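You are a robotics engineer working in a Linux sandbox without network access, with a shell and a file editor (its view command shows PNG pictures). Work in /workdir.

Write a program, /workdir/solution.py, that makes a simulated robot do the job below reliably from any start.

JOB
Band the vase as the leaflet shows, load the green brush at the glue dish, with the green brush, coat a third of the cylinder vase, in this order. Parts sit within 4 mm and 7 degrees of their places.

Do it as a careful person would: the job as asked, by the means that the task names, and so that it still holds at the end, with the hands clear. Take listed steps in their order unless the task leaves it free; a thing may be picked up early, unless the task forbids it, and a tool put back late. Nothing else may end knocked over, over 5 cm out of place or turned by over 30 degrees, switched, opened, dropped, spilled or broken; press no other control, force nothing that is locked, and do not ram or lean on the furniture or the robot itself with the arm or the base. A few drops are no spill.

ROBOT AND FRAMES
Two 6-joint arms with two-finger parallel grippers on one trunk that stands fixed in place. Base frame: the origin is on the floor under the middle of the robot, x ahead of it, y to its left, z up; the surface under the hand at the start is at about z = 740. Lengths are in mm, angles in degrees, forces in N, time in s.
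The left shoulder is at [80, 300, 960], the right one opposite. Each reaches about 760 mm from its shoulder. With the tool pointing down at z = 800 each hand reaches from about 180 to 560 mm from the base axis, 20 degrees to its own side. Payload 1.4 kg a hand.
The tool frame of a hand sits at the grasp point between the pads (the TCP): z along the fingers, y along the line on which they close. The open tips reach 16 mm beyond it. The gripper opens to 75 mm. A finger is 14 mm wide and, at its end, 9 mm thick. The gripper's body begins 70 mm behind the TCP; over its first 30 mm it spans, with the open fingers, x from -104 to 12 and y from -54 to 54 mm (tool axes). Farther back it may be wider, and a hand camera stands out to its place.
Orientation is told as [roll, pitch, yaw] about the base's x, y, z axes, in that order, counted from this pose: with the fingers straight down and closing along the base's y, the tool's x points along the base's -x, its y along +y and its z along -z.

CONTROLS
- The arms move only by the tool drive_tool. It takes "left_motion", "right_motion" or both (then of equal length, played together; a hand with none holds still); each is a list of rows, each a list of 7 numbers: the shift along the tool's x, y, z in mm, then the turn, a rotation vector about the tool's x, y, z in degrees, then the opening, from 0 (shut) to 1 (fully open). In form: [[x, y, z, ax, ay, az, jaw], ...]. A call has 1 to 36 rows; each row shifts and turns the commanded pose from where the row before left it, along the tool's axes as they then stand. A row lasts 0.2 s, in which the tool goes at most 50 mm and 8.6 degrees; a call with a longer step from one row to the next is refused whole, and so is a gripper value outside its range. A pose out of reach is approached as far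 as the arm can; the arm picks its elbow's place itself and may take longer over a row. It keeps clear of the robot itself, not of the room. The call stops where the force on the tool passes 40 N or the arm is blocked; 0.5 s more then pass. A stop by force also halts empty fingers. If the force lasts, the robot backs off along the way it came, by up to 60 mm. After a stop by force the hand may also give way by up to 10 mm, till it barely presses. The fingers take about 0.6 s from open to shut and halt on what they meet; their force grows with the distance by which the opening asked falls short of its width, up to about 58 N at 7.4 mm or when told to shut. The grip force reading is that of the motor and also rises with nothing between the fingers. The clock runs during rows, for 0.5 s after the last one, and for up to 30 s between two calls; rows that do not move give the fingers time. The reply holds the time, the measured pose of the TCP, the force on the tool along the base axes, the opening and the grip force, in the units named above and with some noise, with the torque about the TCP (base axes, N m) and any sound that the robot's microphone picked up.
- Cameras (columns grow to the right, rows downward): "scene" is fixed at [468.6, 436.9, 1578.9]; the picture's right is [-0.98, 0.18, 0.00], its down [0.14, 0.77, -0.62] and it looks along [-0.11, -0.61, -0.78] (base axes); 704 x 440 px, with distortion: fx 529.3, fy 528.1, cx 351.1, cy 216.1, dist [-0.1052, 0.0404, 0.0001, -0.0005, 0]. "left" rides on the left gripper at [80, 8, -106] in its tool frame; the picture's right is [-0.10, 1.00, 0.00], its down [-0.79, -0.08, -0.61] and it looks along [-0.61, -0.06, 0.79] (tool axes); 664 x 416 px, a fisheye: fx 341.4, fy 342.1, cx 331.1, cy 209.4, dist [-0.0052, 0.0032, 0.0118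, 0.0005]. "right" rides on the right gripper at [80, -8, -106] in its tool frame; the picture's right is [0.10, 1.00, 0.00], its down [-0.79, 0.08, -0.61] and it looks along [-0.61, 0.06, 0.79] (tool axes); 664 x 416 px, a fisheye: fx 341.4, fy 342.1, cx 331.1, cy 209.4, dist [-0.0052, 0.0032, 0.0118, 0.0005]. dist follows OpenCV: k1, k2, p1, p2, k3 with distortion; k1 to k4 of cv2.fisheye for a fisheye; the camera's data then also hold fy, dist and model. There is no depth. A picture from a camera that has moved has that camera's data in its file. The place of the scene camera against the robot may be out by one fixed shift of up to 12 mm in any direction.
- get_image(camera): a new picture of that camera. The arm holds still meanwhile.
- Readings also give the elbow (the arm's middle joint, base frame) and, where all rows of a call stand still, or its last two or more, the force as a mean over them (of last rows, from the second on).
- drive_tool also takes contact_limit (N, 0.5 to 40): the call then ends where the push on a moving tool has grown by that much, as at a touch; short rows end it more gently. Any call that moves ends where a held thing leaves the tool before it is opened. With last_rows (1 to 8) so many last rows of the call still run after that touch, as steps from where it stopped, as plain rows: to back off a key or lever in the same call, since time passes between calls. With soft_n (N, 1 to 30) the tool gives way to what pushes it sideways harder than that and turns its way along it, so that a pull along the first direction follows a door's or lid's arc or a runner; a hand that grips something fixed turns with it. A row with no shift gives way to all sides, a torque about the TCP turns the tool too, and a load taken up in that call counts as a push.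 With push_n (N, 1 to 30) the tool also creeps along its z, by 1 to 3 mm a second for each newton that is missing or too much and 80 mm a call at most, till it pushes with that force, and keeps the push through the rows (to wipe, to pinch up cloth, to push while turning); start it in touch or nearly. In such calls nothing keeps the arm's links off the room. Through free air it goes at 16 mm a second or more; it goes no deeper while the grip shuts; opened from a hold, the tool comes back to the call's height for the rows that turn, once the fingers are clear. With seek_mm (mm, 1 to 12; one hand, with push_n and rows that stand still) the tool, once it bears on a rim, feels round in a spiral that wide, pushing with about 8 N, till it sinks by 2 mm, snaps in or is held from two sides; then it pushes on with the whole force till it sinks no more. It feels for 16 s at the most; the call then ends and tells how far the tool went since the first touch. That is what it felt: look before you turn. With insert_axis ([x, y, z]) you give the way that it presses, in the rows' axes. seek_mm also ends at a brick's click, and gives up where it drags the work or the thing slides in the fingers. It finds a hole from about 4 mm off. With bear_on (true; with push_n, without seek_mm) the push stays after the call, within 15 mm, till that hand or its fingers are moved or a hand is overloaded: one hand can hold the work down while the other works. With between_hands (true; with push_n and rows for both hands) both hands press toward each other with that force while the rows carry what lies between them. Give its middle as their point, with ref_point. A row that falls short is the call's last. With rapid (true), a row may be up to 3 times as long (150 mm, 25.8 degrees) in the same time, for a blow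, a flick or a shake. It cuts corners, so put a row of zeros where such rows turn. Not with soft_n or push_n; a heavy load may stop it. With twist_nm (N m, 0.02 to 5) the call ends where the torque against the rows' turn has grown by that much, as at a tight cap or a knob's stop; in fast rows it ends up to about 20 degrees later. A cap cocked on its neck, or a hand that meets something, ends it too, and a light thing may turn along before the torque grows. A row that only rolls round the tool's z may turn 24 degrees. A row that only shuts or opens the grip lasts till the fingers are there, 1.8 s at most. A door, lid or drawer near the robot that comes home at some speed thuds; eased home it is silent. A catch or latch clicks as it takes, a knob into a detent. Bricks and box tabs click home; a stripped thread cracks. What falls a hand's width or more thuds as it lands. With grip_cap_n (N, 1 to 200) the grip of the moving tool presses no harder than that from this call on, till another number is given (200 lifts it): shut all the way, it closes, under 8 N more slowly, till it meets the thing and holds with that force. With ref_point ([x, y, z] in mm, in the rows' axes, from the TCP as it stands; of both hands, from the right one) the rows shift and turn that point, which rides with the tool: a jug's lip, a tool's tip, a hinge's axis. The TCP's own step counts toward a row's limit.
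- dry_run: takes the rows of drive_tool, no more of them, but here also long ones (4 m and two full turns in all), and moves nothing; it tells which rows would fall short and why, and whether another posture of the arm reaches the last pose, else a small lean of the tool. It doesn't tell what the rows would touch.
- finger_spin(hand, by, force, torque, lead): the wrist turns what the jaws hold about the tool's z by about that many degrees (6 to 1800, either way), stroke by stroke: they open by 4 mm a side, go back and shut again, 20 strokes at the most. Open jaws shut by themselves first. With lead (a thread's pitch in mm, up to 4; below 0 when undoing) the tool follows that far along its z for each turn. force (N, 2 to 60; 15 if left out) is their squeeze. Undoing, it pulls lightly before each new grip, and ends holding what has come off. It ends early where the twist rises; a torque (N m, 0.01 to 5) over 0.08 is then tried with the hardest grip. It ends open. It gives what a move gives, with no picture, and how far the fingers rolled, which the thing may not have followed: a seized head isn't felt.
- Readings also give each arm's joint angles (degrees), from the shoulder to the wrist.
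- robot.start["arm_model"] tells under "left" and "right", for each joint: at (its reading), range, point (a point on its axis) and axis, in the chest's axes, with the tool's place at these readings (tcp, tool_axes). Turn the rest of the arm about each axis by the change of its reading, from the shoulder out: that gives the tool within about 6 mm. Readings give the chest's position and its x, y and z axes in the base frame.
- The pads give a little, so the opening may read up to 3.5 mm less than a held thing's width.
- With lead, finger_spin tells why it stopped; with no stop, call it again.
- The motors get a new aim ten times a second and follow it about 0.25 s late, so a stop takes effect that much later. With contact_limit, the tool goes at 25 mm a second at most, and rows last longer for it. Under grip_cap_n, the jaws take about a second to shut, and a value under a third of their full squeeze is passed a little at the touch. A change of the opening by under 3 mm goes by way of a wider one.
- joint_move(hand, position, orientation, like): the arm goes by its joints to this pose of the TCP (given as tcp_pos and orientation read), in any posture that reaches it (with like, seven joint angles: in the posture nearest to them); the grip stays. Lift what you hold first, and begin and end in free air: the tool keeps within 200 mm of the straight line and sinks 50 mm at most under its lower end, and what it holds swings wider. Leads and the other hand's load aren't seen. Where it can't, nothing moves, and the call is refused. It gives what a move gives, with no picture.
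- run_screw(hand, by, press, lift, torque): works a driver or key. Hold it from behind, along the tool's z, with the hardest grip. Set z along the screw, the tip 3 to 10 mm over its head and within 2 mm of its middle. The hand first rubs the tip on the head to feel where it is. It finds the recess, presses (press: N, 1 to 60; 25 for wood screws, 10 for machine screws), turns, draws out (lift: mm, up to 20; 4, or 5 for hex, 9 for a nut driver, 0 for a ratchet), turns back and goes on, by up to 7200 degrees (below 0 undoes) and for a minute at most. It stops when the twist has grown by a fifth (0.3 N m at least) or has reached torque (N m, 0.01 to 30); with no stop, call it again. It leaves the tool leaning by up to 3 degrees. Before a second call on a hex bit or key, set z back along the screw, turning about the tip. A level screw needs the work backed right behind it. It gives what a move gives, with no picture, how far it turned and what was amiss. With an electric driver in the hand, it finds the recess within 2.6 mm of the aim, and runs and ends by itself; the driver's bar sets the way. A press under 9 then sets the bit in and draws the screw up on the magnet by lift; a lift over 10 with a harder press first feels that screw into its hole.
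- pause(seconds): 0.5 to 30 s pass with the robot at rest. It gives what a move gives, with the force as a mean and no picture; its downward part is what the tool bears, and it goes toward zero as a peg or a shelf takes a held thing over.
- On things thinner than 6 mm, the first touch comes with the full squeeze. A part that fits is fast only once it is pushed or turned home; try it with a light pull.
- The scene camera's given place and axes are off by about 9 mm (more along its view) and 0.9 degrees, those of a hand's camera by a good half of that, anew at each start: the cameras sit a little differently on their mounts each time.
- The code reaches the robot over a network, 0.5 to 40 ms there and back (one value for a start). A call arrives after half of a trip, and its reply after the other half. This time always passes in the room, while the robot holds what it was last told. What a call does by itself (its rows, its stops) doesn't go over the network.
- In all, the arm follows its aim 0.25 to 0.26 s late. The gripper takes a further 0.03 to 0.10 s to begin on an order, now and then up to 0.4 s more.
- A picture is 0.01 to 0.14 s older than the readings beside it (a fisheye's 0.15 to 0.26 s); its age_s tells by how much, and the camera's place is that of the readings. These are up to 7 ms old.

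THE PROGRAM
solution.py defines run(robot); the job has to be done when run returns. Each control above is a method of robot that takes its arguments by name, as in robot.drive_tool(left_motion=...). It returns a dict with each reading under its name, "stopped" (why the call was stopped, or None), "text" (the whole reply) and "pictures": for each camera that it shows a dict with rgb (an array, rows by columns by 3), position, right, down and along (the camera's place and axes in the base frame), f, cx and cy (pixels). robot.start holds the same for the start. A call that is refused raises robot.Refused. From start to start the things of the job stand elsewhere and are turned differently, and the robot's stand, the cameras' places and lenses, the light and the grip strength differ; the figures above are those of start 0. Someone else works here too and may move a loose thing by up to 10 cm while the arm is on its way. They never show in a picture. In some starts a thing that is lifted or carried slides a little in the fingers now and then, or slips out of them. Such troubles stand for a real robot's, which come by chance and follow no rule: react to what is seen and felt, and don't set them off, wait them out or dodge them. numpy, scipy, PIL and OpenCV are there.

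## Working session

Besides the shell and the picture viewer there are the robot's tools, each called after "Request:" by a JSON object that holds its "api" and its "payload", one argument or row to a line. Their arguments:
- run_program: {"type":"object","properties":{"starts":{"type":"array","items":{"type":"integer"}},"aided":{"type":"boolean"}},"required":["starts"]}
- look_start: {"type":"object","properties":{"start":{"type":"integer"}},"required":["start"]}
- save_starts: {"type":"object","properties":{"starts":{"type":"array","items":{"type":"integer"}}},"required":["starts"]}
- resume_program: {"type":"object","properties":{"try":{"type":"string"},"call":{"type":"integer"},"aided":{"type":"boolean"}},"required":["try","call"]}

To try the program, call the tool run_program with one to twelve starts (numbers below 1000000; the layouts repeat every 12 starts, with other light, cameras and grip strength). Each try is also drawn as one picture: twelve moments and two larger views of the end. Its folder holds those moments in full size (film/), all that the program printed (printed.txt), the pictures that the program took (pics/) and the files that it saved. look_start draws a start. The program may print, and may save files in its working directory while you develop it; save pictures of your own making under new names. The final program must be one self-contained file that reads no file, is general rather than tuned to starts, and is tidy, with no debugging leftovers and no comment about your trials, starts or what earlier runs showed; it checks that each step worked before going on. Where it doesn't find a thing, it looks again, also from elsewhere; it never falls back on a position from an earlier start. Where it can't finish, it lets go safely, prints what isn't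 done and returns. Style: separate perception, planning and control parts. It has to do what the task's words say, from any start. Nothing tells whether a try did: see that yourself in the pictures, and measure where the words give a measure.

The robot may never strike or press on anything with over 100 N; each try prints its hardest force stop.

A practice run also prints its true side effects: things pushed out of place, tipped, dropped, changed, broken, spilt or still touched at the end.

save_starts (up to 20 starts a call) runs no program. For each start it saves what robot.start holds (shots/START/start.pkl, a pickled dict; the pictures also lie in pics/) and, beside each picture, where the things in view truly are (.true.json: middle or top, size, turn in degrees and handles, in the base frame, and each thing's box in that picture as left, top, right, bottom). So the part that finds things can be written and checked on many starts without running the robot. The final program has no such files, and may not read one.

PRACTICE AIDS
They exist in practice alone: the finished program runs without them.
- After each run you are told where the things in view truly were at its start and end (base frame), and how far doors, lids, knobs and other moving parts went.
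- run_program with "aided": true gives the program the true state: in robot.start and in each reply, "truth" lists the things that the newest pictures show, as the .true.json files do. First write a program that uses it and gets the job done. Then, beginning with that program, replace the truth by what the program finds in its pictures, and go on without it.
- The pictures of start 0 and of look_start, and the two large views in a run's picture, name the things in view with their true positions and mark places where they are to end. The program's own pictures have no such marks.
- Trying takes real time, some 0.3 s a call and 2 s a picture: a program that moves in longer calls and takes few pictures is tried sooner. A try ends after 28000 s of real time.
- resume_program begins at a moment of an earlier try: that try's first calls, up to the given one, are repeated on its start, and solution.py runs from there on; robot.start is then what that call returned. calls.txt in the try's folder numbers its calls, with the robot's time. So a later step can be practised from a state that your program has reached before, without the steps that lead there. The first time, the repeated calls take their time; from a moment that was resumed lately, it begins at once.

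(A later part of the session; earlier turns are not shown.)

```bash
cd /workdir; cat src/20_body.py src/30_view.py
```

```text
# ======================================================================================
# The robot's body
# ======================================================================================

HANDS = ("left", "right")
SIDE = {"left": 1, "right": -1}
OTHER = {"left": "right", "right": "left"}
FULL_OPENING = 75.0
FINGERS_DOWN = np.diag([-1.0, 1.0, -1.0])

UPPER_ARM, FOREARM, WRIST_LINK = 264.0, np.array([-60.0, 0.0, 245.0]), 73.8
WRIST_TO_TCP = np.array([44.2, 0.0, 166.5])
JOINT_AXES = np.array([Z, Y, Y, Y, X, Z])
JOINT_SKEWS = np.cross(np.eye(3), JOINT_AXES[:, None])
JOINT_ZERO = np.array([0, 0, 0, 0, 90.0, 0])
JOINT_LOW = np.array([-145.0, -85.0, 22.0, -85.0, 6.0, -115.0])
JOINT_HIGH = np.array([145.0, 115.0, 170.0, 86.0, 174.0, 115.0])
LINK_MASSES = np.array([0.0, 1.0, 0.9, 0.45, 0.35, 0.55])
LINK_CENTRES = np.array([(0, 0, 0, 1), (0, 0, 132, 1), (-50, 0, 130, 1), (20, 0, 50, 1), (0, 0, 30, 1), (0, 0, 70, 1)], float)


def tool_rotation(yaw, tilt=0.0, lean=0.0):
    """Fingers down with the camera behind them as seen along `yaw`, then tilted that way and leant to its left."""
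    return turn(yaw * Z) @ turn(-tilt * Y) @ turn(lean * X) @ FINGERS_DOWN


def read_pose(reply, hand):
    rotation = Rotation.from_euler("xyz", reply[hand + "_orientation"], degrees=True).as_matrix()
    return pose(rotation @ FINGERS_DOWN, reply[hand + "_tcp_pos"])


def link_frames(hand, joints):
    """Frames of the six joints and of the tool, for one posture or an array of them.

    Both arms count their angles as the right one does."""
    angles = (np.asarray(joints) - JOINT_ZERO)[..., None, None] * RAD
    frames = np.zeros(angles.shape[:-3] + (7, 4, 4)) + np.eye(4)
    frames[..., :6, :3, :3] += np.sin(angles) * JOINT_SKEWS + (1 - np.cos(angles)) * (JOINT_SKEWS @ JOINT_SKEWS)
    frames[..., :3, 3] = [(60, 300 * SIDE[hand], 960), 20 * X, UPPER_ARM * Z, FOREARM, WRIST_LINK * Z, 0 * Z, WRIST_TO_TCP]
    for link in range(1, 7):
        frames[..., link, :, :] = frames[..., link - 1, :, :] @ frames[..., link, :, :]
    return frames


def tool_pose(hand, joints):
    return link_frames(hand, joints)[..., 6, :, :]


def solve_joints(hand, tool, slack=0.0):
    """Joint angles that give a tool pose, or None where it is out of reach."""
    wrist = carry(tool, -WRIST_TO_TCP) - (60, 300 * SIDE[hand], 960)
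    swing = heading(wrist)
    rotation = turn(-swing * Z) @ tool[:3, :3]
    pitch = math.atan2(rotation[0, 2], rotation[2, 2]) % (2 * math.pi)
    out = math.hypot(wrist[0], wrist[1]) - 20 - WRIST_LINK * math.sin(pitch)
    up = wrist[2] - WRIST_LINK * math.cos(pitch)
    fore = math.hypot(FOREARM[0], FOREARM[2])
    cosine = (out ** 2 + up ** 2 - UPPER_ARM ** 2 - fore ** 2) / (2 * UPPER_ARM * fore)
    if abs(cosine) > 1:
        return None
    bend = math.acos(cosine)
    shoulder = math.atan2(out, up) - math.atan2(fore * math.sin(bend), UPPER_ARM + fore * cosine)
    elbow = bend + math.atan2(-FOREARM[0], FOREARM[2])
    sideways = math.asin(min(max(-rotation[1, 2], -1), 1))
    roll = math.atan2(rotation[1, 0], rotation[1, 1])
    joints = np.r_[swing, np.degrees([shoulder, elbow, pitch - shoulder - elbow, sideways, roll])] + JOINT_ZERO
    return joints if np.all(joints >= JOINT_LOW - slack) and np.all(joints <= JOINT_HIGH + slack) else None


def joint_jacobian(frames, point):
    """Step of a frame at `point` on the tool per degree of each joint."""
    axes = np.einsum("jab,jb->ja", frames[:6, :3, :3], JOINT_AXES)
    return np.r_[np.cross(axes, point - frames[:6, :3, 3]).T * RAD, axes.T]


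def gravity_torques(frames):
    """The arm's own weight on each joint, in N m."""
    axes = np.einsum("...jab,jb->...ja", frames[..., :6, :3, :3], JOINT_AXES)
    centres = np.einsum("...jab,jb->...ja", frames[..., :6, :3, :], LINK_CENTRES)
    moments = np.cumsum((centres * LINK_MASSES[:, None])[..., ::-1, :], axis=-2)[..., ::-1, :]
    levers = moments - frames[..., :6, :3, 3] * np.cumsum(LINK_MASSES[::-1])[::-1, None]
    return -9.81e-3 * (axes[..., 0] * levers[..., 1] - axes[..., 1] * levers[..., 0])


def nominal_mount(hand):
    """The hand camera's pose in the tool frame."""
    side = SIDE[hand]
    axes = [[-0.0974 * side, 0.9952, 0], [-0.7871, -0.0769 * side, -0.612], [-0.6091, -0.0597 * side, 0.7908]]
    left, _, right = np.linalg.svd(np.transpose(axes))
    return pose(left @ right, (79.5, 7.75 * side, -107.1))


def box_points(xs, ys, zs):
    return np.array(list(itertools.product(xs, ys, zs)), float)


def gripper_hulls(hand, opening):
    """Convex pieces that cover the gripper as its own camera sees it, in the tool frame."""
    tip = [(7.5, 0, 15.5), (7.5, 2.2, 14.5), (-4, 0, 15.5), (-16.4, 0, 1.6)]
    waist = [(7.5, 0, -12.7), (7.5, 6.8, -12.7), (-25.5, 0, -12.7)]
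    root = [(7.5, 22.5, -50.5), (7.5, 26, -68), (7.5, 0, -68), (-62, 0, -68), (-62, 26, -68)]
    hulls = [(np.array(piece) + opening / 2 * Y) * [1, side, 1] for piece in (tip + waist, waist + root) for side in (-1, 1)]
    bar = box_points((0, 7.5), SIDE[hand] * (opening / 2 + np.linspace(-36, 26, 6)), (-64, -76))
    return hulls + [bar, box_points((-100, 1), np.linspace(-50, 50, 7), (-70.5, -100))]


def ball_row(a, b, count):
    """Balls (x, y, z, radius) evenly from one to another."""
    return np.linspace(a, b, count)


FINGER_BALLS = np.vstack([ball_row((5, 1.5, 13, 2.5), (-2, 1.5, 13, 2.5), 2), ball_row((4, 2, 5, 3.5), (-10, 2, 5, 3), 3),
                          ball_row((3, 3, -4, 4), (-16, 2, -4, 4), 3), ball_row((3, 4, -14, 5), (-22, 4, -14, 5), 3),
                          ball_row((0, 7, -28, 8), (-28, 7, -28, 8), 3), ball_row((-4, 12, -46, 12), (-42, 12, -46, 12), 3),
                          ball_row((-5, 14, -62, 13), (-70, 14, -62, 13), 4)])
PLATE_BALLS = np.c_[box_points((-90, -61, -32, -3), (-39, -13, 13, 39), [-82]), np.full(16, 16.0)]
HOUSING_BALLS = ball_row((-44, 0, -112, 34), (-44, 0, -166, 34), 3)
ARM_BALLS = {1: ball_row((0, 0, 80, 50), (0, 0, 264, 55), 5),
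             2: ball_row((-55, 0, 30, 45), (-60, 0, 245, 40), 6),
             3: np.array([(-35, 0, 35, 36), (-58, 0, 74, 38)], float)}


def finger_balls(opening):
    finger = FINGER_BALLS + [0, opening / 2, 0, 0]
    return np.vstack([finger, finger * [1, -1, 1, 1]])


def palm_balls(hand):
    camera = np.vstack([ball_row((5, 0, -126, 10), (62, 6 * SIDE[hand], -114, 10), 4), (85, 8 * SIDE[hand], -112, 20)])
    return np.vstack([PLATE_BALLS, HOUSING_BALLS, camera])


def hand_balls(hand, opening):
    """Balls that fill the gripper and its camera, in the tool frame."""
    return np.vstack([finger_balls(opening), palm_balls(hand)])


def carry_balls(frame, balls):
    return np.c_[carry(frame, balls[:, :3]), balls[:, 3]]


def backed_off(tool, distance):
    return tool @ pose(position=-distance * Z)


def body_balls(frames, on_tool):
    """The arm's balls and those on the tool in the base frame, for one posture's frames or an array of them."""
    placed = []
    for link, balls in [*ARM_BALLS.items(), (6, on_tool)]:
        centres = balls[:, :3] @ np.swapaxes(frames[..., link, :3, :3], -1, -2) + frames[..., link, None, :3, 3]
        placed.append(np.concatenate([centres, np.broadcast_to(balls[:, 3:], centres.shape[:-1] + (1,))], axis=-1))
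    return np.concatenate(placed, axis=-2)

# ======================================================================================
# Perception: pictures and outlines
# ======================================================================================

OPPONENT = np.array([[0.33, 0.45, 0.22], [-0.9, 0.0, 0.9], [-0.5, 1.0, -0.5]], np.float32)
ANY, BRIGHTER, BLUER, GREENER = np.zeros(3), X, Y, Z
PIXEL_SPREAD = 1.0


class View:
    """One picture, with its camera's lens and pose and the gradients that outlines are matched to."""

    def __init__(self, picture):
        left, _, right = np.linalg.svd(np.column_stack([picture["right"], picture["down"], picture["along"]]))
        self.given = pose(left @ right, picture["position"])
        self.pose, self.posture = self.given, None
        self.focal = np.array([picture["f"], picture.get("fy", picture["f"])])
        self.centre = np.array([picture["cx"], picture["cy"]])
        self.lens = np.r_[picture.get("dist", []), np.zeros(5)]
        self.fisheye = picture.get("model") == "fisheye"
        rgb = np.asarray(picture["rgb"], np.float32)
        self.height, self.width = rgb.shape[:2]
        brightness = rgb.min(axis=2)
        low, high = np.percentile(brightness, [86, 98])
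        bright = rgb[(brightness >= low) & (brightness <= high)]
        unclipped = bright[bright.max(axis=1) < 252]
        white = np.maximum(np.median(unclipped if len(unclipped) > 500 else bright, axis=0), 20)
        self.rgb = cv2.GaussianBlur(rgb / white, (0, 0), 0.5)
        self.colour = self.rgb @ OPPONENT.T
        self.colour[..., 1:] = cv2.GaussianBlur(self.colour[..., 1:], (0, 0), 0.9)
        gain = 1 / (8 * np.sqrt(np.maximum(cv2.blur(self.colour[..., 0], (7, 7)), 0.15)))[..., None]
        self.dx = cv2.Sobel(self.colour, cv2.CV_32F, 1, 0) * gain
        self.dy = cv2.Sobel(self.colour, cv2.CV_32F, 0, 1) * gain
        self.free = np.zeros((self.height, self.width), np.uint8)
        self.free[2:-2, 2:-2] = 1
        self.open_to = np.full((self.height, self.width), 9999, np.float32)

    @property
    def eye(self):
        return self.pose[:3, 3]

    def project(self, points):
        """Pixels of points in the base frame; points out of the lens's field go far outside."""
        p = local(self.pose, points)
        across = np.hypot(p[..., 0], p[..., 1]) + 1e-9
        angle = np.arctan2(across, p[..., 2])
        k = self.lens
        if self.fisheye:
            a = np.minimum(angle, 1.35) ** 2
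            plane = p[..., :2] * (angle * (1 + a * (k[0] + a * (k[1] + a * (k[2] + a * k[3])))) / across)[..., None]
        else:
            plane = p[..., :2] * (np.tan(np.minimum(angle, 1.1)) / across)[..., None]
            x, y = plane[..., 0], plane[..., 1]
            r = x * x + y * y
            skew = np.stack([2 * k[2] * x * y + k[3] * (r + 2 * x * x), k[2] * (r + 2 * y * y) + 2 * k[3] * x * y], -1)
            r = np.minimum(r, 1.0)
            plane = plane * (1 + r * (k[0] + r * (k[1] + r * k[4])))[..., None] + skew
        return plane * self.focal + self.centre

    def rays(self, pixels):
        """Unit directions, in the base frame, in which these pixels look."""
        plane = (np.asarray(pixels, float) - self.centre) / self.focal
        bent = np.linalg.norm(plane, axis=-1) + 1e-9
        true, k = bent, self.lens
        for _ in range(8):
            a = true * true
            true = bent / (1 + a * (k[0] + a * (k[1] + (a * (k[2] + a * k[3]) if self.fisheye else a * k[4]))))
        angle = true if self.fisheye else np.arctan(true)
        ray = np.concatenate([plane * (np.sin(angle) / bent)[..., None], np.cos(angle)[..., None]], -1)
        return ray @ self.pose[:3, :3].T

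    def on_level(self, pixels, z):
        rays = self.rays(pixels)
        return self.eye + rays * ((z - self.eye[2]) / np.minimum(rays[..., 2], -1e-3))[..., None]

    def sample(self, image, pixels, smooth=True):
        """Values of an image of this view at pixels of any shape; zero outside of it."""
        flat = np.asarray(pixels, np.float32).reshape(-1, 2)
        count = len(flat)
        grid = np.zeros((count // 1024 + 1, 1024, 2), np.float32)
        grid.reshape(-1, 2)[:count] = flat
        values = cv2.remap(image, grid, None, cv2.INTER_LINEAR if smooth else cv2.INTER_NEAREST)
        return values.reshape(grid.size // 2, -1)[:count].reshape(np.shape(pixels)[:-1] + image.shape[2:])

    def sees(self, points, pixels=None):
        pixels = self.project(points) if pixels is None else pixels
        offsets = points - self.eye
        return self.sample(self.open_to * self.free, pixels, smooth=False) ** 2 > dot(offsets, offsets)

    def hide(self, points, margin=2):
        """Mark what a convex body covers as not to be looked at."""
        pixels = np.clip(self.project(points), -2000, 2000)
        hull = cv2.convexHull(np.round(pixels).astype(np.int32))
        cv2.fillConvexPoly(self.free, hull, 0)
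        cv2.polylines(self.free, [hull], True, 0, 2 * margin + 1)

    def hide_behind_balls(self, balls):
        """Mark what lies behind some balls (x, y, z, radius) as not in sight."""
        seen = local(self.pose, balls[:, :3])
        distances = np.linalg.norm(seen, axis=1)
        radii = 1.15 * self.focal[0] * balls[:, 3] / (distances if self.fisheye else seen[:, 2]) + 1
        pixels = self.project(balls[:, :3])
        for k in np.argsort(-distances):
            if seen[k, 2] > balls[k, 3]:
                cv2.circle(self.open_to, np.round(pixels[k]).astype(int).tolist(), round(radii[k]), float(distances[k]), -1)

    def hide_behind_boxes(self, boxes):
        """Mark what lies behind some boxes as not in sight."""
        rays = self.rays(np.mgrid[1.5:self.width:4, 1.5:self.height:4].T)
        for box in boxes:
            origin, ways = local(box.frame, self.eye), rays @ box.frame[:3, :3] + 1e-9
            walls = np.array([-box.half - origin, box.half - origin])[:, None, None] / ways
            entering, leaving = walls.min(0).max(-1), walls.max(0).min(-1)
            distances = np.where((entering > 0) & (entering < leaving), entering, 9999).astype(np.float32)
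            self.open_to = np.minimum(self.open_to, cv2.resize(distances, self.free.shape[::-1], interpolation=cv2.INTER_NEAREST))

    def edge_strength(self, pixels, normals, change):
        """How much of an edge lies across the normals: of the given change of colour, or of any if that is zero."""
        dx, dy = self.sample(self.dx, pixels), self.sample(self.dy, pixels)
        nx, ny = normals[..., :1].astype(np.float32), normals[..., 1:].astype(np.float32)
        across, along = dx * nx + dy * ny, dy * nx - dx * ny
        any_change = np.sqrt(dot(across, across)) - 0.7 * np.sqrt(dot(along, along))
        this_change = dot(across, change) - 0.7 * np.abs(dot(along, change))
        strength = np.where(change.any(axis=-1), this_change, any_change)
        return np.maximum(strength, 0) * self.sample(self.free, pixels, smooth=False)


@dataclass
class Outline:
    """Points on a thing's visible edges, in its own frame.

    `change` is how the colour changes toward the side that `outward` points to, and `contrast` is
    the edge strength from which an edge counts as half sure."""
    points: np.ndarray
    tangents: np.ndarray
    outward: np.ndarray
    change: np.ndarray
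    contrast: np.ndarray

    @staticmethod
    def of(points, tangents, outward, change=ANY, contrast=0.015, keep=True):
        count = len(points)
        parts = [np.broadcast_to(v, (count, 3)) for v in (points, tangents, outward, change)]
        parts.append(np.broadcast_to(contrast, count))
        return Outline(*(part[np.broadcast_to(keep, count)] for part in parts))

    @staticmethod
    def line(a, b, count, outward, **style):
        share = (np.arange(count)[:, None] + 0.5) / count
        a, b = np.asarray(a, float), np.asarray(b, float)
        return Outline.of(a + (b - a) * share, unit(b - a), outward, **style)

    @staticmethod
    def join(outlines):
        return Outline(*(np.concatenate(parts) for parts in zip(*(vars(o).values() for o in outlines))))

    def only(self, keep):
        return Outline(*(part[keep] for part in vars(self).values()))

    def at(self, frame):
        rotation = frame[:3, :3].T
        return replace(self, points=carry(frame, self.points), tangents=self.tangents @ rotation, outward=self.outward @ rotation)

    def in_view(self, view, frame):
        """The points' places, their pixels, and the picture's outward normals there."""
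        points = carry(frame, self.points)
        pixels = view.project(points)
        along = unit(view.project(points + 0.5 * self.tangents @ frame[:3, :3].T) - pixels)
        normals = np.stack([along[:, 1], -along[:, 0]], axis=1)
        beyond = view.project(points + 0.5 * self.outward @ frame[:3, :3].T) - pixels
        return points, pixels, normals * np.where((beyond * normals).sum(1) < 0, -1, 1)[:, None]


@dataclass
class Match:
    """A pose fitted to pictures: `support` is the share of the seen outline that met an edge."""
    pose: np.ndarray
    support: float = 0.0
    seen: int = 0
    information: np.ndarray = field(default_factory=lambda: np.zeros((6, 6)))

    def covariance_at(self, point, prior):
        """How uncertain the fit leaves a point of the thing."""
        about = transport(self.pose[:3, 3], point)[:3]
        return about @ np.linalg.solve(np.eye(6) + prior @ self.information / PIXEL_SPREAD ** 2, prior) @ about.T


def edges_near(view, outline, frame, covariance, peaks=5):
    """For each outline point: its pixel shift per step of the frame, and the edges along its normal."""
    points, pixels, normals = outline.in_view(view, frame)
    slope = np.stack([((view.project(points + 0.2 * axis) - pixels) * normals).sum(1) for axis in (X, Y, Z)], 1) / 0.2
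    jacobian = np.c_[slope, np.cross(points - frame[:3, 3], slope) * RAD]
    visible = view.sees(points, pixels)
    jacobian, pixels, normals, outline = jacobian[visible], pixels[visible], normals[visible], outline.only(visible)
    if not visible.any():
        return jacobian, np.zeros((0, peaks)), np.zeros((0, peaks))
    reach = np.clip(2.5 * np.sqrt(np.einsum("ni,ij,nj->n", jacobian, covariance, jacobian)) + 2, 3, 60)
    offsets = np.arange(-math.ceil(reach.max()), math.ceil(reach.max()) + 0.5)
    probes = pixels[:, None] + offsets[:, None] * normals[:, None]
    tangents = normals[:, None, ::-1] * [1, -1]
    profile = sum(view.edge_strength(probes + side * tangents, normals[:, None], outline.change[:, None])
                  for side in (-1, 0, 1)) / 3
    before, here, after = profile[:, :-2], profile[:, 1:-1], profile[:, 2:]
    places = offsets[1:-1] + 0.5 * (before - after) / np.minimum(before - 2 * here + after, -1e-9)
    crest = (here >= before) & (here > after) & (np.abs(offsets[1:-1]) <= reach[:, None])
    sureness = crest * here ** 2 / (here ** 2 + outline.contrast[:, None] ** 2)
    best = np.argsort(-sureness, axis=1)[:, :peaks]
    sureness = np.take_along_axis(sureness, best, 1)
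    return jacobian, np.where(sureness > 0, np.take_along_axis(places, best, 1), 0), sureness


def best_step(jacobian, places, sureness, mean, covariance, tries):
    """The step, near `mean`, that lays most outline points on edges. Also gives each point's weight."""
    precision = np.linalg.inv(covariance)
    draws = np.random.default_rng(0).standard_normal((tries, 6)) @ np.linalg.cholesky(covariance).T
    steps = np.vstack([np.zeros(6), mean, mean + draws])
    spread = float(np.sqrt(np.einsum("ni,ij,nj->n", jacobian, covariance, jacobian).mean()))
    widths = np.geomspace(max(spread / 3, 1.0) if tries else 1.0, 0.6, 7)
    for width, kept in zip(widths, (60, 30, 15, 8, 4, 2, 1)):
        for _ in range(2):
            gaps = places - (steps @ jacobian.T)[..., None]
            votes = sureness * np.exp(-0.5 * np.minimum((gaps / width) ** 2, 40))
            pick = votes.argmax(2)[..., None]
            weights = np.take_along_axis(votes, pick, 2)[..., 0]
            cost = 0.5 * np.einsum("ki,ij,kj->k", steps - mean, precision, steps - mean)
            order = np.argsort(cost - weights.sum(1))[:kept]
            weights, aims = weights[order], places[np.arange(len(places)), pick[order, :, 0]]
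            normal = np.einsum("kn,ni,nj->kij", weights / width ** 2, jacobian, jacobian, optimize=True) + precision
            right = (weights * aims / width ** 2) @ jacobian + precision @ mean
            steps = np.linalg.solve(normal, right[..., None])[..., 0]
    return steps[0], weights[0]


def align(views, shape, guess, spread, tries=300):
    """Fit a shape's pose to the edges in some views.

    shape(eye) gives the Outline as seen from a point in the shape's frame. spread is the guess's
    uncertainty: six standard deviations or their covariance."""
    covariance = np.diag(np.square(spread)) if np.ndim(spread) == 1 else spread
    covariance = covariance + 1e-6 * np.eye(6)
    match = Match(guess)
    for scale, draws in ((1.0, tries), (0.1, tries // 3), (0.0, 0)):
        frame = match.pose
        found = [edges_near(v, shape(local(frame, v.eye)), frame, covariance * scale) for v in views]
        jacobian, places, sureness = (np.concatenate(part) for part in zip(*found))
        if len(jacobian) < 8:
            return Match(guess)
        step, weights = best_step(jacobian, places, sureness, difference(guess, frame), covariance, draws)
        match = Match(nudged(frame, step), float(weights.mean()), len(weights), (jacobian.T * weights) @ jacobian)
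    return match



def spread_about(pivot, spread, frame):
    """Covariance of a frame that shifts and turns with these standard deviations in a pivot's frame."""
    about = transport(pivot[:3, 3], frame[:3, 3]) @ np.kron(np.eye(2), pivot[:3, :3])
    return about @ np.diag(np.square(spread)) @ about.T
```

```bash
cd /workdir; cat src/35_shapes.py src/36_search.py
```

```text
# ======================================================================================
# Perception: what the things look like
# ======================================================================================

TABLE_Z = 740.0
BOARD_Z, BOARD_HALF, BOARD_RIM = 748.0, np.array([200.0, 110.0]), 2.2


def finger_shape(hand, opening):
    """The fingers' outline as the hand's camera sees it, in the tool frame."""
    outer = np.array([(7.5, 2.1, 13.4), (7.5, 6.8, -12.7), (7.5, 22.5, -50.5)])
    inner = np.array([(0.1, 0, 15.4), (-4.1, 0, 15.2), (-16.4, 0, 1.6), (-43.1, 0, -39.0)])
    tip = np.array([(7.5, 0.3, 13.7), (7.5, 1.7, 13.7)])
    style = dict(change=BRIGHTER, contrast=0.04)
    lines = []
    for side in (-1, 1):
        for corners, counts, outward in ((outer, (12, 24), side * Y), (inner, (4, 12, 10), -side * Y), (tip, (3,), Z)):
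            corners = (corners + opening / 2 * Y) * [1, side, 1]
            lines += [Outline.line(a, b, count, outward, **style) for a, b, count in zip(corners, corners[1:], counts)]
    side = SIDE[hand]
    lines.append(Outline.line((7.5, side * (opening / 2 - 15), -63.9), (7.5, side * (opening / 2 - 30), -63.9), 8, Z, **style))
    lines.append(Outline.line((0.6, -side, -70.55), (0.6, -13 * side, -70.55), 8, Z, **style))
    outline = Outline.join(lines)
    return lambda eye: outline


def rectangle_sides(half):
    corners = np.c_[np.multiply(half, [[1, 1], [-1, 1], [-1, -1], [1, -1]]), np.zeros(4)]
    return [(a, b, np.cross(unit(b - a), Z)) for a, b in zip(corners, np.roll(corners, -1, axis=0))]


def board_shape(eye):
    """The board's far edges against the table and the near edges of its felt; the frame is on its top."""
    lines = []
    for a, b, outward in rectangle_sides(BOARD_HALF):
        count = int(length(b - a) / 6)
        if (eye - a) @ outward > -0.1 * eye[2]:
            inset = BOARD_RIM * outward
            lines.append(Outline.line(a - inset, b - inset, count, outward, change=-BLUER, contrast=0.015))
        else:
            lines.append(Outline.line(a, b, count, outward, change=unit(BRIGHTER - BLUER), contrast=0.04))
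    return Outline.join(lines)


NEAR, FAR, ROUND = (0, 80), (80, 180), (0, 180)


def circle(eye, radius, z, count, arc=ROUND, **style):
    """A circle about z, or the part of it that lies between two angles from the eye's side."""
    turns = (np.arange(count) + 0.5) / count * 360 - 180
    angles = (heading(eye) + turns[(abs(turns) >= arc[0]) & (abs(turns) <= arc[1])]) * RAD
    outward = np.c_[np.cos(angles), np.sin(angles), np.zeros(len(angles))]
    return Outline.of(radius * outward + z * Z, np.cross(Z, outward), outward, **style)


def flanks(eye, radius, bottom, top, count, **style):
    """The two lines along which the eye grazes a cylinder about z."""
    spread = math.degrees(math.acos(min(radius / max(math.hypot(eye[0], eye[1]), 1e-6), 1)))
    sides = [direction(heading(eye) + sign * spread) for sign in (-1, 1)]
    return Outline.join(Outline.line(radius * side + bottom * Z, radius * side + top * Z, count, side, keep=spread > 45, **style)
                        for side in sides)


def elevation_of(eye, z):
    return math.degrees(math.atan2(eye[2] - z, math.hypot(eye[0], eye[1])))


def band_shape(height, rim, bore):
    def shape(eye):
        above = elevation_of(eye, height)
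        return Outline.join([
            flanks(eye, 29.5, 2, height - 2, 4 if above > 25 else 8, contrast=0.025),
            circle(eye, 29.5, 0, 36, NEAR, contrast=0.02, keep=above < 68),
            circle(eye, rim, height, 44, NEAR, change=-BRIGHTER, contrast=0.03, keep=above > 8),
            circle(eye, rim, height, 44, FAR, contrast=0.03, keep=above > 8),
            circle(eye, bore, height, 44, change=BRIGHTER, contrast=0.03, keep=above > 14)])
    return shape


def vase_shape(eye):
    above = elevation_of(eye, 145)
    return Outline.join([
        flanks(eye, 25.1, 3, 142, 24, change=unit(BRIGHTER + BLUER), contrast=0.02),
        circle(eye, 24.6, 0, 40, NEAR if elevation_of(eye, 0) > 0 else FAR, contrast=0.015),
        circle(eye, 25.2, 145, 40, FAR if above > 0 else NEAR, contrast=0.015),
        circle(eye, 24.8, 145, 40, NEAR, change=-BRIGHTER, contrast=0.012, keep=above > 8)])


def pedestal_shape(eye):
    above = elevation_of(eye, 64)
    return Outline.join([
        circle(eye, 51.6, 0, 64, NEAR, contrast=0.015),
        circle(eye, 51.5, 5.9, 64, (80, 125), contrast=0.015),
        flanks(eye, 31.0, 50, 62, 4, contrast=0.015),
        circle(eye, 30.1, 47.7, 30, NEAR, change=BRIGHTER, contrast=0.012),
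        circle(eye, 31.2, 64, 44, FAR, contrast=0.015, keep=above > 5),
        circle(eye, 31.2, 64, 44, NEAR, change=-BRIGHTER, contrast=0.012, keep=above > 12),
        circle(eye, 25.1, 64, 44, FAR, change=BRIGHTER, contrast=0.015, keep=above > 18),
        circle(eye, 26.1, 50.6, 44, (115, 180), change=-BRIGHTER, contrast=0.015, keep=above > 25)])


HANDLE = np.array([(-104, 2.1, 2.1), (-70, 3.5, 3.5), (-30, 4.8, 4.8), (10, 5.5, 5.5), (39, 4.7, 4.7)])
FERRULE = np.array([(44, 4.7, 4.7), (79, 9.5, 2.2)])
BRISTLES = np.array([(79, 9.5, 2.2), (93, 10.9, 2.2), (104, 9.9, 0.8)])
BRUSH_TIP, BRUSH_HALF_WIDTH = 106.0, 10.0


def brush_shape(eye, loaded=False):
    """The brush, with x toward its bristles and z across their flat face; glue takes their colour away."""
    across = unit(np.cross(X, eye))
    green, gold = dict(change=-GREENER, contrast=0.012), dict(change=BLUER, contrast=0.025)
    hair = dict(contrast=0.02) if loaded else gold
    collar = 42 * X + 4.4 * np.cross(across, X)
    lines = [Outline.line(-106.4 * X - across, -106.4 * X + across, 2, -X, **green),
             Outline.line(collar - 2.5 * across, collar + 2.5 * across, 4, X, change=-BLUER, contrast=0.025),
             Outline.line((104.5, -7, 0), (104.5, 7, 0), 5, X, keep=abs(across[1]) > 0.4, **hair)]
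    for stations, counts, style in ((HANDLE, (7, 8, 8, 6), green), (FERRULE, (8,), gold), (BRISTLES, (4, 4), hair)):
        half = stations * [0, 1, 1]
        for outward in (across, -across):
            corners = stations * X + half * unit(half * outward)
            lines += [Outline.line(a, b, count, outward, **style) for a, b, count in zip(corners, corners[1:], counts)]
    return Outline.join(lines)


GLUE_HALF, GLUE_CORNER, GLUE_LEVEL = np.array([28.7, 57.7]), 18.4, 9.6
DISH_HALF, DISH_HEIGHT = np.array([32.0, 64.0]), 26.0


def dish_shape(eye):
    """The edge of the glue, which is bluer than the glass around it."""
    style = dict(change=-unit(BLUER + 0.25 * BRIGHTER), contrast=0.012)
    lines = []
    for a, b, outward in rectangle_sides(GLUE_HALF - GLUE_CORNER):
        corner = np.array([direction(heading(outward) + angle) for angle in (12, 34, 56, 78)])
        out = GLUE_CORNER * outward + GLUE_LEVEL * Z
        lines += [Outline.line(a + out, b + out, round(length(b - a) / 4), outward, **style),
                  Outline.of(b + GLUE_CORNER * corner + GLUE_LEVEL * Z, np.cross(Z, corner), corner, **style)]
    return Outline.join(lines)


LEAFLET_HALF_WIDTH, LEAFLET_LENGTH = 210.0, 297.0
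LEAFLET_SHEET = pose(turn(61 * X), (0, 0, 6))


def leaflet_shape(eye):
    """The sheet's edges, its ruled lines and its one large round figure; the frame is under its lower edge."""
    w, h = LEAFLET_HALF_WIDTH, LEAFLET_LENGTH
    lines = [Outline.line((-w, 0, 0), (w, 0, 0), 40, -Y, change=-BRIGHTER, contrast=0.03),
             Outline.line((-w, h, 0), (w, h, 0), 20, Y, change=-BRIGHTER, contrast=0.03),
             Outline.line((-200, 140, 0), (200, 140, 0), 30, Y, contrast=0.015),
             *(Outline.line((x, 8, 0), (x, 265, 0), 20, X, contrast=0.015) for x in (-w, -68, 68, w))]
    figure = circle(X, 51.5, 0, 30, change=BRIGHTER, contrast=0.03)
    return Outline.join([*lines, figure.at(pose(position=(135, 65, 0)))]).at(LEAFLET_SHEET)


@dataclass(eq=False)
class Kind:
    """What is known of a thing beforehand. A round thing's frame is at the middle of its foot, with z up its axis."""
    name: str
    shape: Callable
    solids: list
    radius: float = 0.0
    height: float = 0.0
    balls: np.ndarray = None
    weight: float = 0.0
    grip_width: float = 0.0

    def middle(self, frame):
        return carry(frame, self.height / 2 * Z)


def ball_ring(radius, z, size, count):
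    return np.array([(*(radius * direction(angle) + z * Z), size) for angle in np.arange(count) * 360 / count])


PEDESTAL = Kind("pedestal", pedestal_shape, [drum(52, 0, 11), drum(32, 0, 18), drum(20, 0, 48), drum(31.5, 47, 64)], 52, 64,
                np.vstack([ball_ring(46, 6, 6, 14), ball_ring(22, 55, 9, 8)]), 4.3, 62.0)
VASE = Kind("vase", vase_shape, [drum(25, 0, 145)], 25, 145,
            np.vstack([ball_row((0, 0, 25, 25), (0, 0, 120, 25), 5), ball_ring(18, 7, 7, 8), ball_ring(18, 138, 7, 8)]), 2.0, 49.4)
WIDE_BAND = Kind("wide band", band_shape(20, 29.5, 26.5), [drum(29, 0, 20)], 29, 20, ball_ring(20, 10, 10, 8), 0.3, 55.8)
LIPPED_BAND = Kind("lipped band", band_shape(16, 28.6, 21.5), [drum(29, 0, 16)], 29, 16, ball_ring(21, 8, 8, 8), 0.3, 55.8)
BRUSH = Kind("brush", brush_shape, [block((-106, -5, -5), (60, 5, 5)), block((60, -10, -4), (106, 10, 4))],
             balls=np.vstack([ball_row((-102, 0, 0, 4), (55, 0, 0, 6), 12), ball_row((70, 0, 0, 8), (98, 0, 0, 9), 3)]), weight=0.15)
DISH = Kind("glue dish", dish_shape, [block((*-DISH_HALF, 0), (*DISH_HALF, DISH_HEIGHT))])
LEAFLET = Kind("leaflet", leaflet_shape, [block((-212, -8, -50), (212, 299, 1)).at(LEAFLET_SHEET), block((-212, 60, 0), (212, 192, 100)),
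                                          block((-212, 120, 0), (212, 192, 220))])
BOARD_SOLIDS = [block((*-BOARD_HALF, -8), (*BOARD_HALF, 0)), block((-82, -100, 0), (-68, -60, 24)), block((18, -100, 0), (32, -60, 24))]
KINDS = (LEAFLET, PEDESTAL, VASE, WIDE_BAND, LIPPED_BAND, BRUSH, DISH)
SCREENS = {PEDESTAL: drum(31, 48, 63), WIDE_BAND: drum(30, 0, 20), LIPPED_BAND: drum(30, 0, 16)}


@dataclass
class Seat:
    """Where a part belongs on its base: the heights there at which its foot enters and comes to rest."""
    base: Kind
    mouth: float
    rest: float


SEATS = {VASE: Seat(PEDESTAL, 64, 50), WIDE_BAND: Seat(VASE, 145, 14), LIPPED_BAND: Seat(VASE, 145, 132)}


def shape_among(kinds, places, **looks):
    """The outline of some things as one shape, in the first one's frame, less what the others hide of it."""
    to_first = inverse(places[kinds[0]])

    def shape(eye):
        outlines = []
        for kind in kinds:
            frame = to_first @ places[kind]
            outline = kind.shape(local(frame, eye), **looks).at(frame)
            sights = outline.points[:, None] + unit(eye - outline.points)[:, None] * np.arange(3, 100, 4)[:, None]
            for other in SCREENS.keys() & places.keys() - {kind}:
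                clear = SCREENS[other].at(to_first @ places[other]).distance(sights).min(axis=1) > 0
                outline, sights = outline.only(clear), sights[clear]
            outlines.append(outline)
        return Outline.join(outlines)
    return shape


# ======================================================================================
# Perception: searching for things
# ======================================================================================

AREA_LOW, AREA_HIGH = np.array([100.0, -560.0]), np.array([900.0, 560.0])


def level_grid(low, high, spacing, z):
    """Points on a level, by rows of y and columns of x."""
    xs, ys = np.meshgrid(np.arange(low[0], high[0], spacing), np.arange(low[1], high[1], spacing))
    return np.stack([xs, ys, np.full(xs.shape, z)], axis=-1)


def find_board(views):
    """Roughly the board's pose, with its y away from the robot."""
    spacing = 4.0
    grid = level_grid(AREA_LOW, AREA_HIGH, spacing, BOARD_Z)
    evidence = np.zeros(grid.shape[:2], np.float32)
    for view in views:
        pixels = view.project(grid)
        light, blue, green = np.moveaxis(view.sample(view.colour, pixels), -1, 0)
        felt = (blue > 0.16 * light) & (light > 0.22) & (np.abs(green) < 0.1 * light)
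        evidence += (felt - 0.6 * (light > 0.7) * ~felt) * view.sees(grid, pixels)
    offsets = level_grid((-232, -232), (233, 233), spacing, 0)
    best, board = -np.inf, None
    for yaw in np.arange(-180, 0, 1.5):
        inside = np.clip((BOARD_HALF - np.abs(local(flat_pose(0, 0, 0, yaw), offsets)[..., :2])).min(-1) / spacing, 0, 1)
        scores = cv2.filter2D(np.clip(evidence, -1, 1), -1, (inside / inside.sum()).astype(np.float32), borderType=cv2.BORDER_CONSTANT)
        if scores.max() > best:
            best, board = scores.max(), flat_pose(*grid.reshape(-1, 3)[scores.argmax()], yaw)
    return board


USUAL_EYE = np.array([220.0, 0.0, 300.0])
CHANCE_SUPPORT = 0.2


def frames_of(rotations, positions):
    frames = np.zeros(np.shape(positions)[:-1] + (4, 4)) + np.eye(4)
    frames[..., :3, :3], frames[..., :3, 3] = rotations, positions
    return frames


def turns(vectors):
    return Rotation.from_rotvec(vectors, degrees=True).as_matrix()


def beyond_board(board, places):
    """How far places lie outside the board, and which way."""
    on_board = local(board, places)[..., :2]
    beyond = (on_board - np.clip(on_board, -BOARD_HALF, BOARD_HALF)) @ board[:3, :2].T
    return np.linalg.norm(beyond, axis=-1), unit(beyond)


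def on_ground(board, places):
    return np.c_[places[:, :2], np.where(beyond_board(board, places)[0] > 0, TABLE_Z, BOARD_Z)]


def standing(board, places, radius):
    """Poses of a round thing that stands at these places: on the board, on the table, or aslant on the board's edge."""
    gap, outward = beyond_board(board, places)
    slope = np.arcsin((BOARD_Z - TABLE_Z) / (radius + gap)) * ((gap > 0) & (gap < radius))
    height = np.where(gap > 0, TABLE_Z + radius * np.sin(slope), BOARD_Z)
    return frames_of(turns(np.cross(Z, outward) * slope[:, None] / RAD), np.c_[places[:, :2], height])


def lying(places, yaws):
    """Level poses at all these places with all these headings."""
    return frames_of(turns(np.outer(yaws, Z)), np.repeat(places[:, None], len(yaws), axis=1)).reshape(-1, 4, 4)


def toppled(board, leaflet):
    """Poses of the vase lying flat or leaning on the leaflet."""
    ground = on_ground(board, level_grid(AREA_LOW, AREA_HIGH, 10.0, TABLE_Z).reshape(-1, 3))
    poses = [lying(ground, np.arange(0, 360, 15)) @ pose(turn(90 * Y), (-VASE.height / 2, 0, VASE.radius))]
    if leaflet is not None:
        bases = lying(ground[np.abs(local(leaflet, ground)[:, 1] + 50) < 75], heading(leaflet[:3, 1]) + np.arange(-60, 61, 12))
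        for tilt in range(20, 76, 7):
            leaning = bases @ pose(turn(tilt * Y), VASE.radius * math.sin(tilt * RAD) * Z)
            rim = local(leaflet @ LEAFLET_SHEET, (leaning @ (0, 0, VASE.height, 1))[:, :3])
            poses.append(leaning[(np.abs(rim[:, 2] - 18) < 16) & (np.abs(rim[:, 0]) < LEAFLET_HALF_WIDTH + 20)])
    return np.concatenate(poses)


def most_coloured(views, places, colour, count):
    """The places that show most of a colour, in the views that see them."""
    total, seen = np.zeros(len(places)), np.zeros(len(places))
    for view in views:
        pixels = view.project(places)
        visible = view.sees(places, pixels)
        total += visible * colour(*view.sample(view.colour, pixels).T)
        seen += visible
    return places[np.argsort(-total / (seen + 0.7))[:count]]


def rough_scores(views, kind, frames, count, reach):
    """For many poses of a thing, how much better than chance some of its outline points find an edge within reach."""
    outline = kind.shape(USUAL_EYE)
    outline = outline.only(np.linspace(0, len(outline.points) - 1, min(count, len(outline.points))).astype(int))
    scores = np.zeros(len(frames))
    for view, first in itertools.product(views, range(0, len(frames), 4000)):
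        batch = frames[first:first + 4000]
        rotations, origins = batch[:, :3, :3], batch[:, :3, 3]
        if kind.radius:
            axes = rotations[:, :, 2]
            across = unit(np.cross(axes, view.eye - origins))
            rotations = np.stack([np.cross(across, axes), across, axes], axis=-1)
        points, tangents, outward = (part @ np.swapaxes(rotations, 1, 2) for part in (outline.points, outline.tangents, outline.outward))
        points = points + origins[:, None]
        pixels = view.project(points)
        visible = view.sees(points, pixels)
        along = unit(view.project((points + tangents)[visible]) - pixels[visible])
        facing = np.sign(dot(np.cross(tangents[visible], points[visible] - view.eye), outward[visible]))
        normals = along[:, ::-1] * [1, -1] * facing[:, None]
        which = np.nonzero(visible)
        strength = np.max([view.edge_strength(pixels[visible] + offset * normals, normals, outline.change[which[1]].astype(np.float32))
                           for offset in np.arange(-reach, reach + 1, 2)], axis=0)
        sureness = strength ** 2 / (strength ** 2 + outline.contrast[which[1]] ** 2)
        scores[first:first + 4000] += np.bincount(which[0], sureness - CHANCE_SUPPORT, len(batch))
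    return scores


def merit(match):
    return (match.support - CHANCE_SUPPORT) * math.sqrt(match.seen)


def search(views, kind, frames, spread, count=4):
    """Matches of a thing near the few of these poses that the pictures bear out best, the best first."""
    frames = frames[np.argsort(-rough_scores(views, kind, frames, 16, 2))[:300]]
    steps = np.random.default_rng(0).normal(0, np.multiply(spread, 0.6), (6, len(frames), 6)).reshape(-1, 6)
    frames = np.tile(frames, (6, 1, 1))
    frames = frames_of(turns(steps[:, 3:]) @ frames[:, :3, :3], frames[:, :3, 3] + steps[:, :3])
    frames = frames[np.argsort(-rough_scores(views, kind, frames, 64, 1))]
    matches = []
    while len(frames) and len(matches) < count:
        matches.append(align(views, kind.shape, frames[0], spread, 150))
        long_axis = 2 if kind.radius else 0
        alike = (np.linalg.norm(frames[:, :3, 3] - frames[0, :3, 3], axis=1) < 14) & (frames[:, :3, long_axis] @ frames[0, :3, long_axis] > 0.9)
        frames = frames[~alike]
    return sorted(matches, key=merit, reverse=True)


def likely_poses(views, kind, board, leaflet):
    """Poses in which a thing may rest, and how far its true pose may be from the nearest of them."""
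    places = level_grid(AREA_LOW, AREA_HIGH, 5.0, TABLE_Z).reshape(-1, 3)
    if leaflet is not None:
        places = places[np.any(np.abs(local(leaflet, places)[:, :2] - (0, 95)) > (LEAFLET_HALF_WIDTH, 95), axis=1)]
    if kind is LEAFLET:
        places = carry(board, level_grid((-160, 105), (160, 235), 6.0, TABLE_Z - BOARD_Z).reshape(-1, 3))
        return lying(places, heading(board[:3, 0]) + np.arange(-15, 16, 2)), (4, 4, 1, 0.3, 0.3, 1.2)
    if kind is DISH:
        places = on_ground(board, places) + GLUE_LEVEL * Z
        places = most_coloured(views, places, lambda light, blue, green: light * (abs(blue - 0.085 * light) < 0.045 * light), 900)
        return lying(places - GLUE_LEVEL * Z, np.arange(0, 180, 7.5)), (3, 3, 1, 0.3, 0.3, 4)
    if kind is BRUSH:
        places = np.vstack([places + (dx, dx, z) for dx in (0, 2.5) for z in (6, 14, 22, 31)])
        places = most_coloured(views, places, lambda light, blue, green: np.minimum(green, 0.06), 400)
        return lying(places, np.arange(0, 360, 4)), (4, 4, 4, 3, 3, 2.5)
    slant = 200 / (kind.radius + kind.height)
    return standing(board, places, kind.radius), (3, 3, 2, slant, slant, 0)
```

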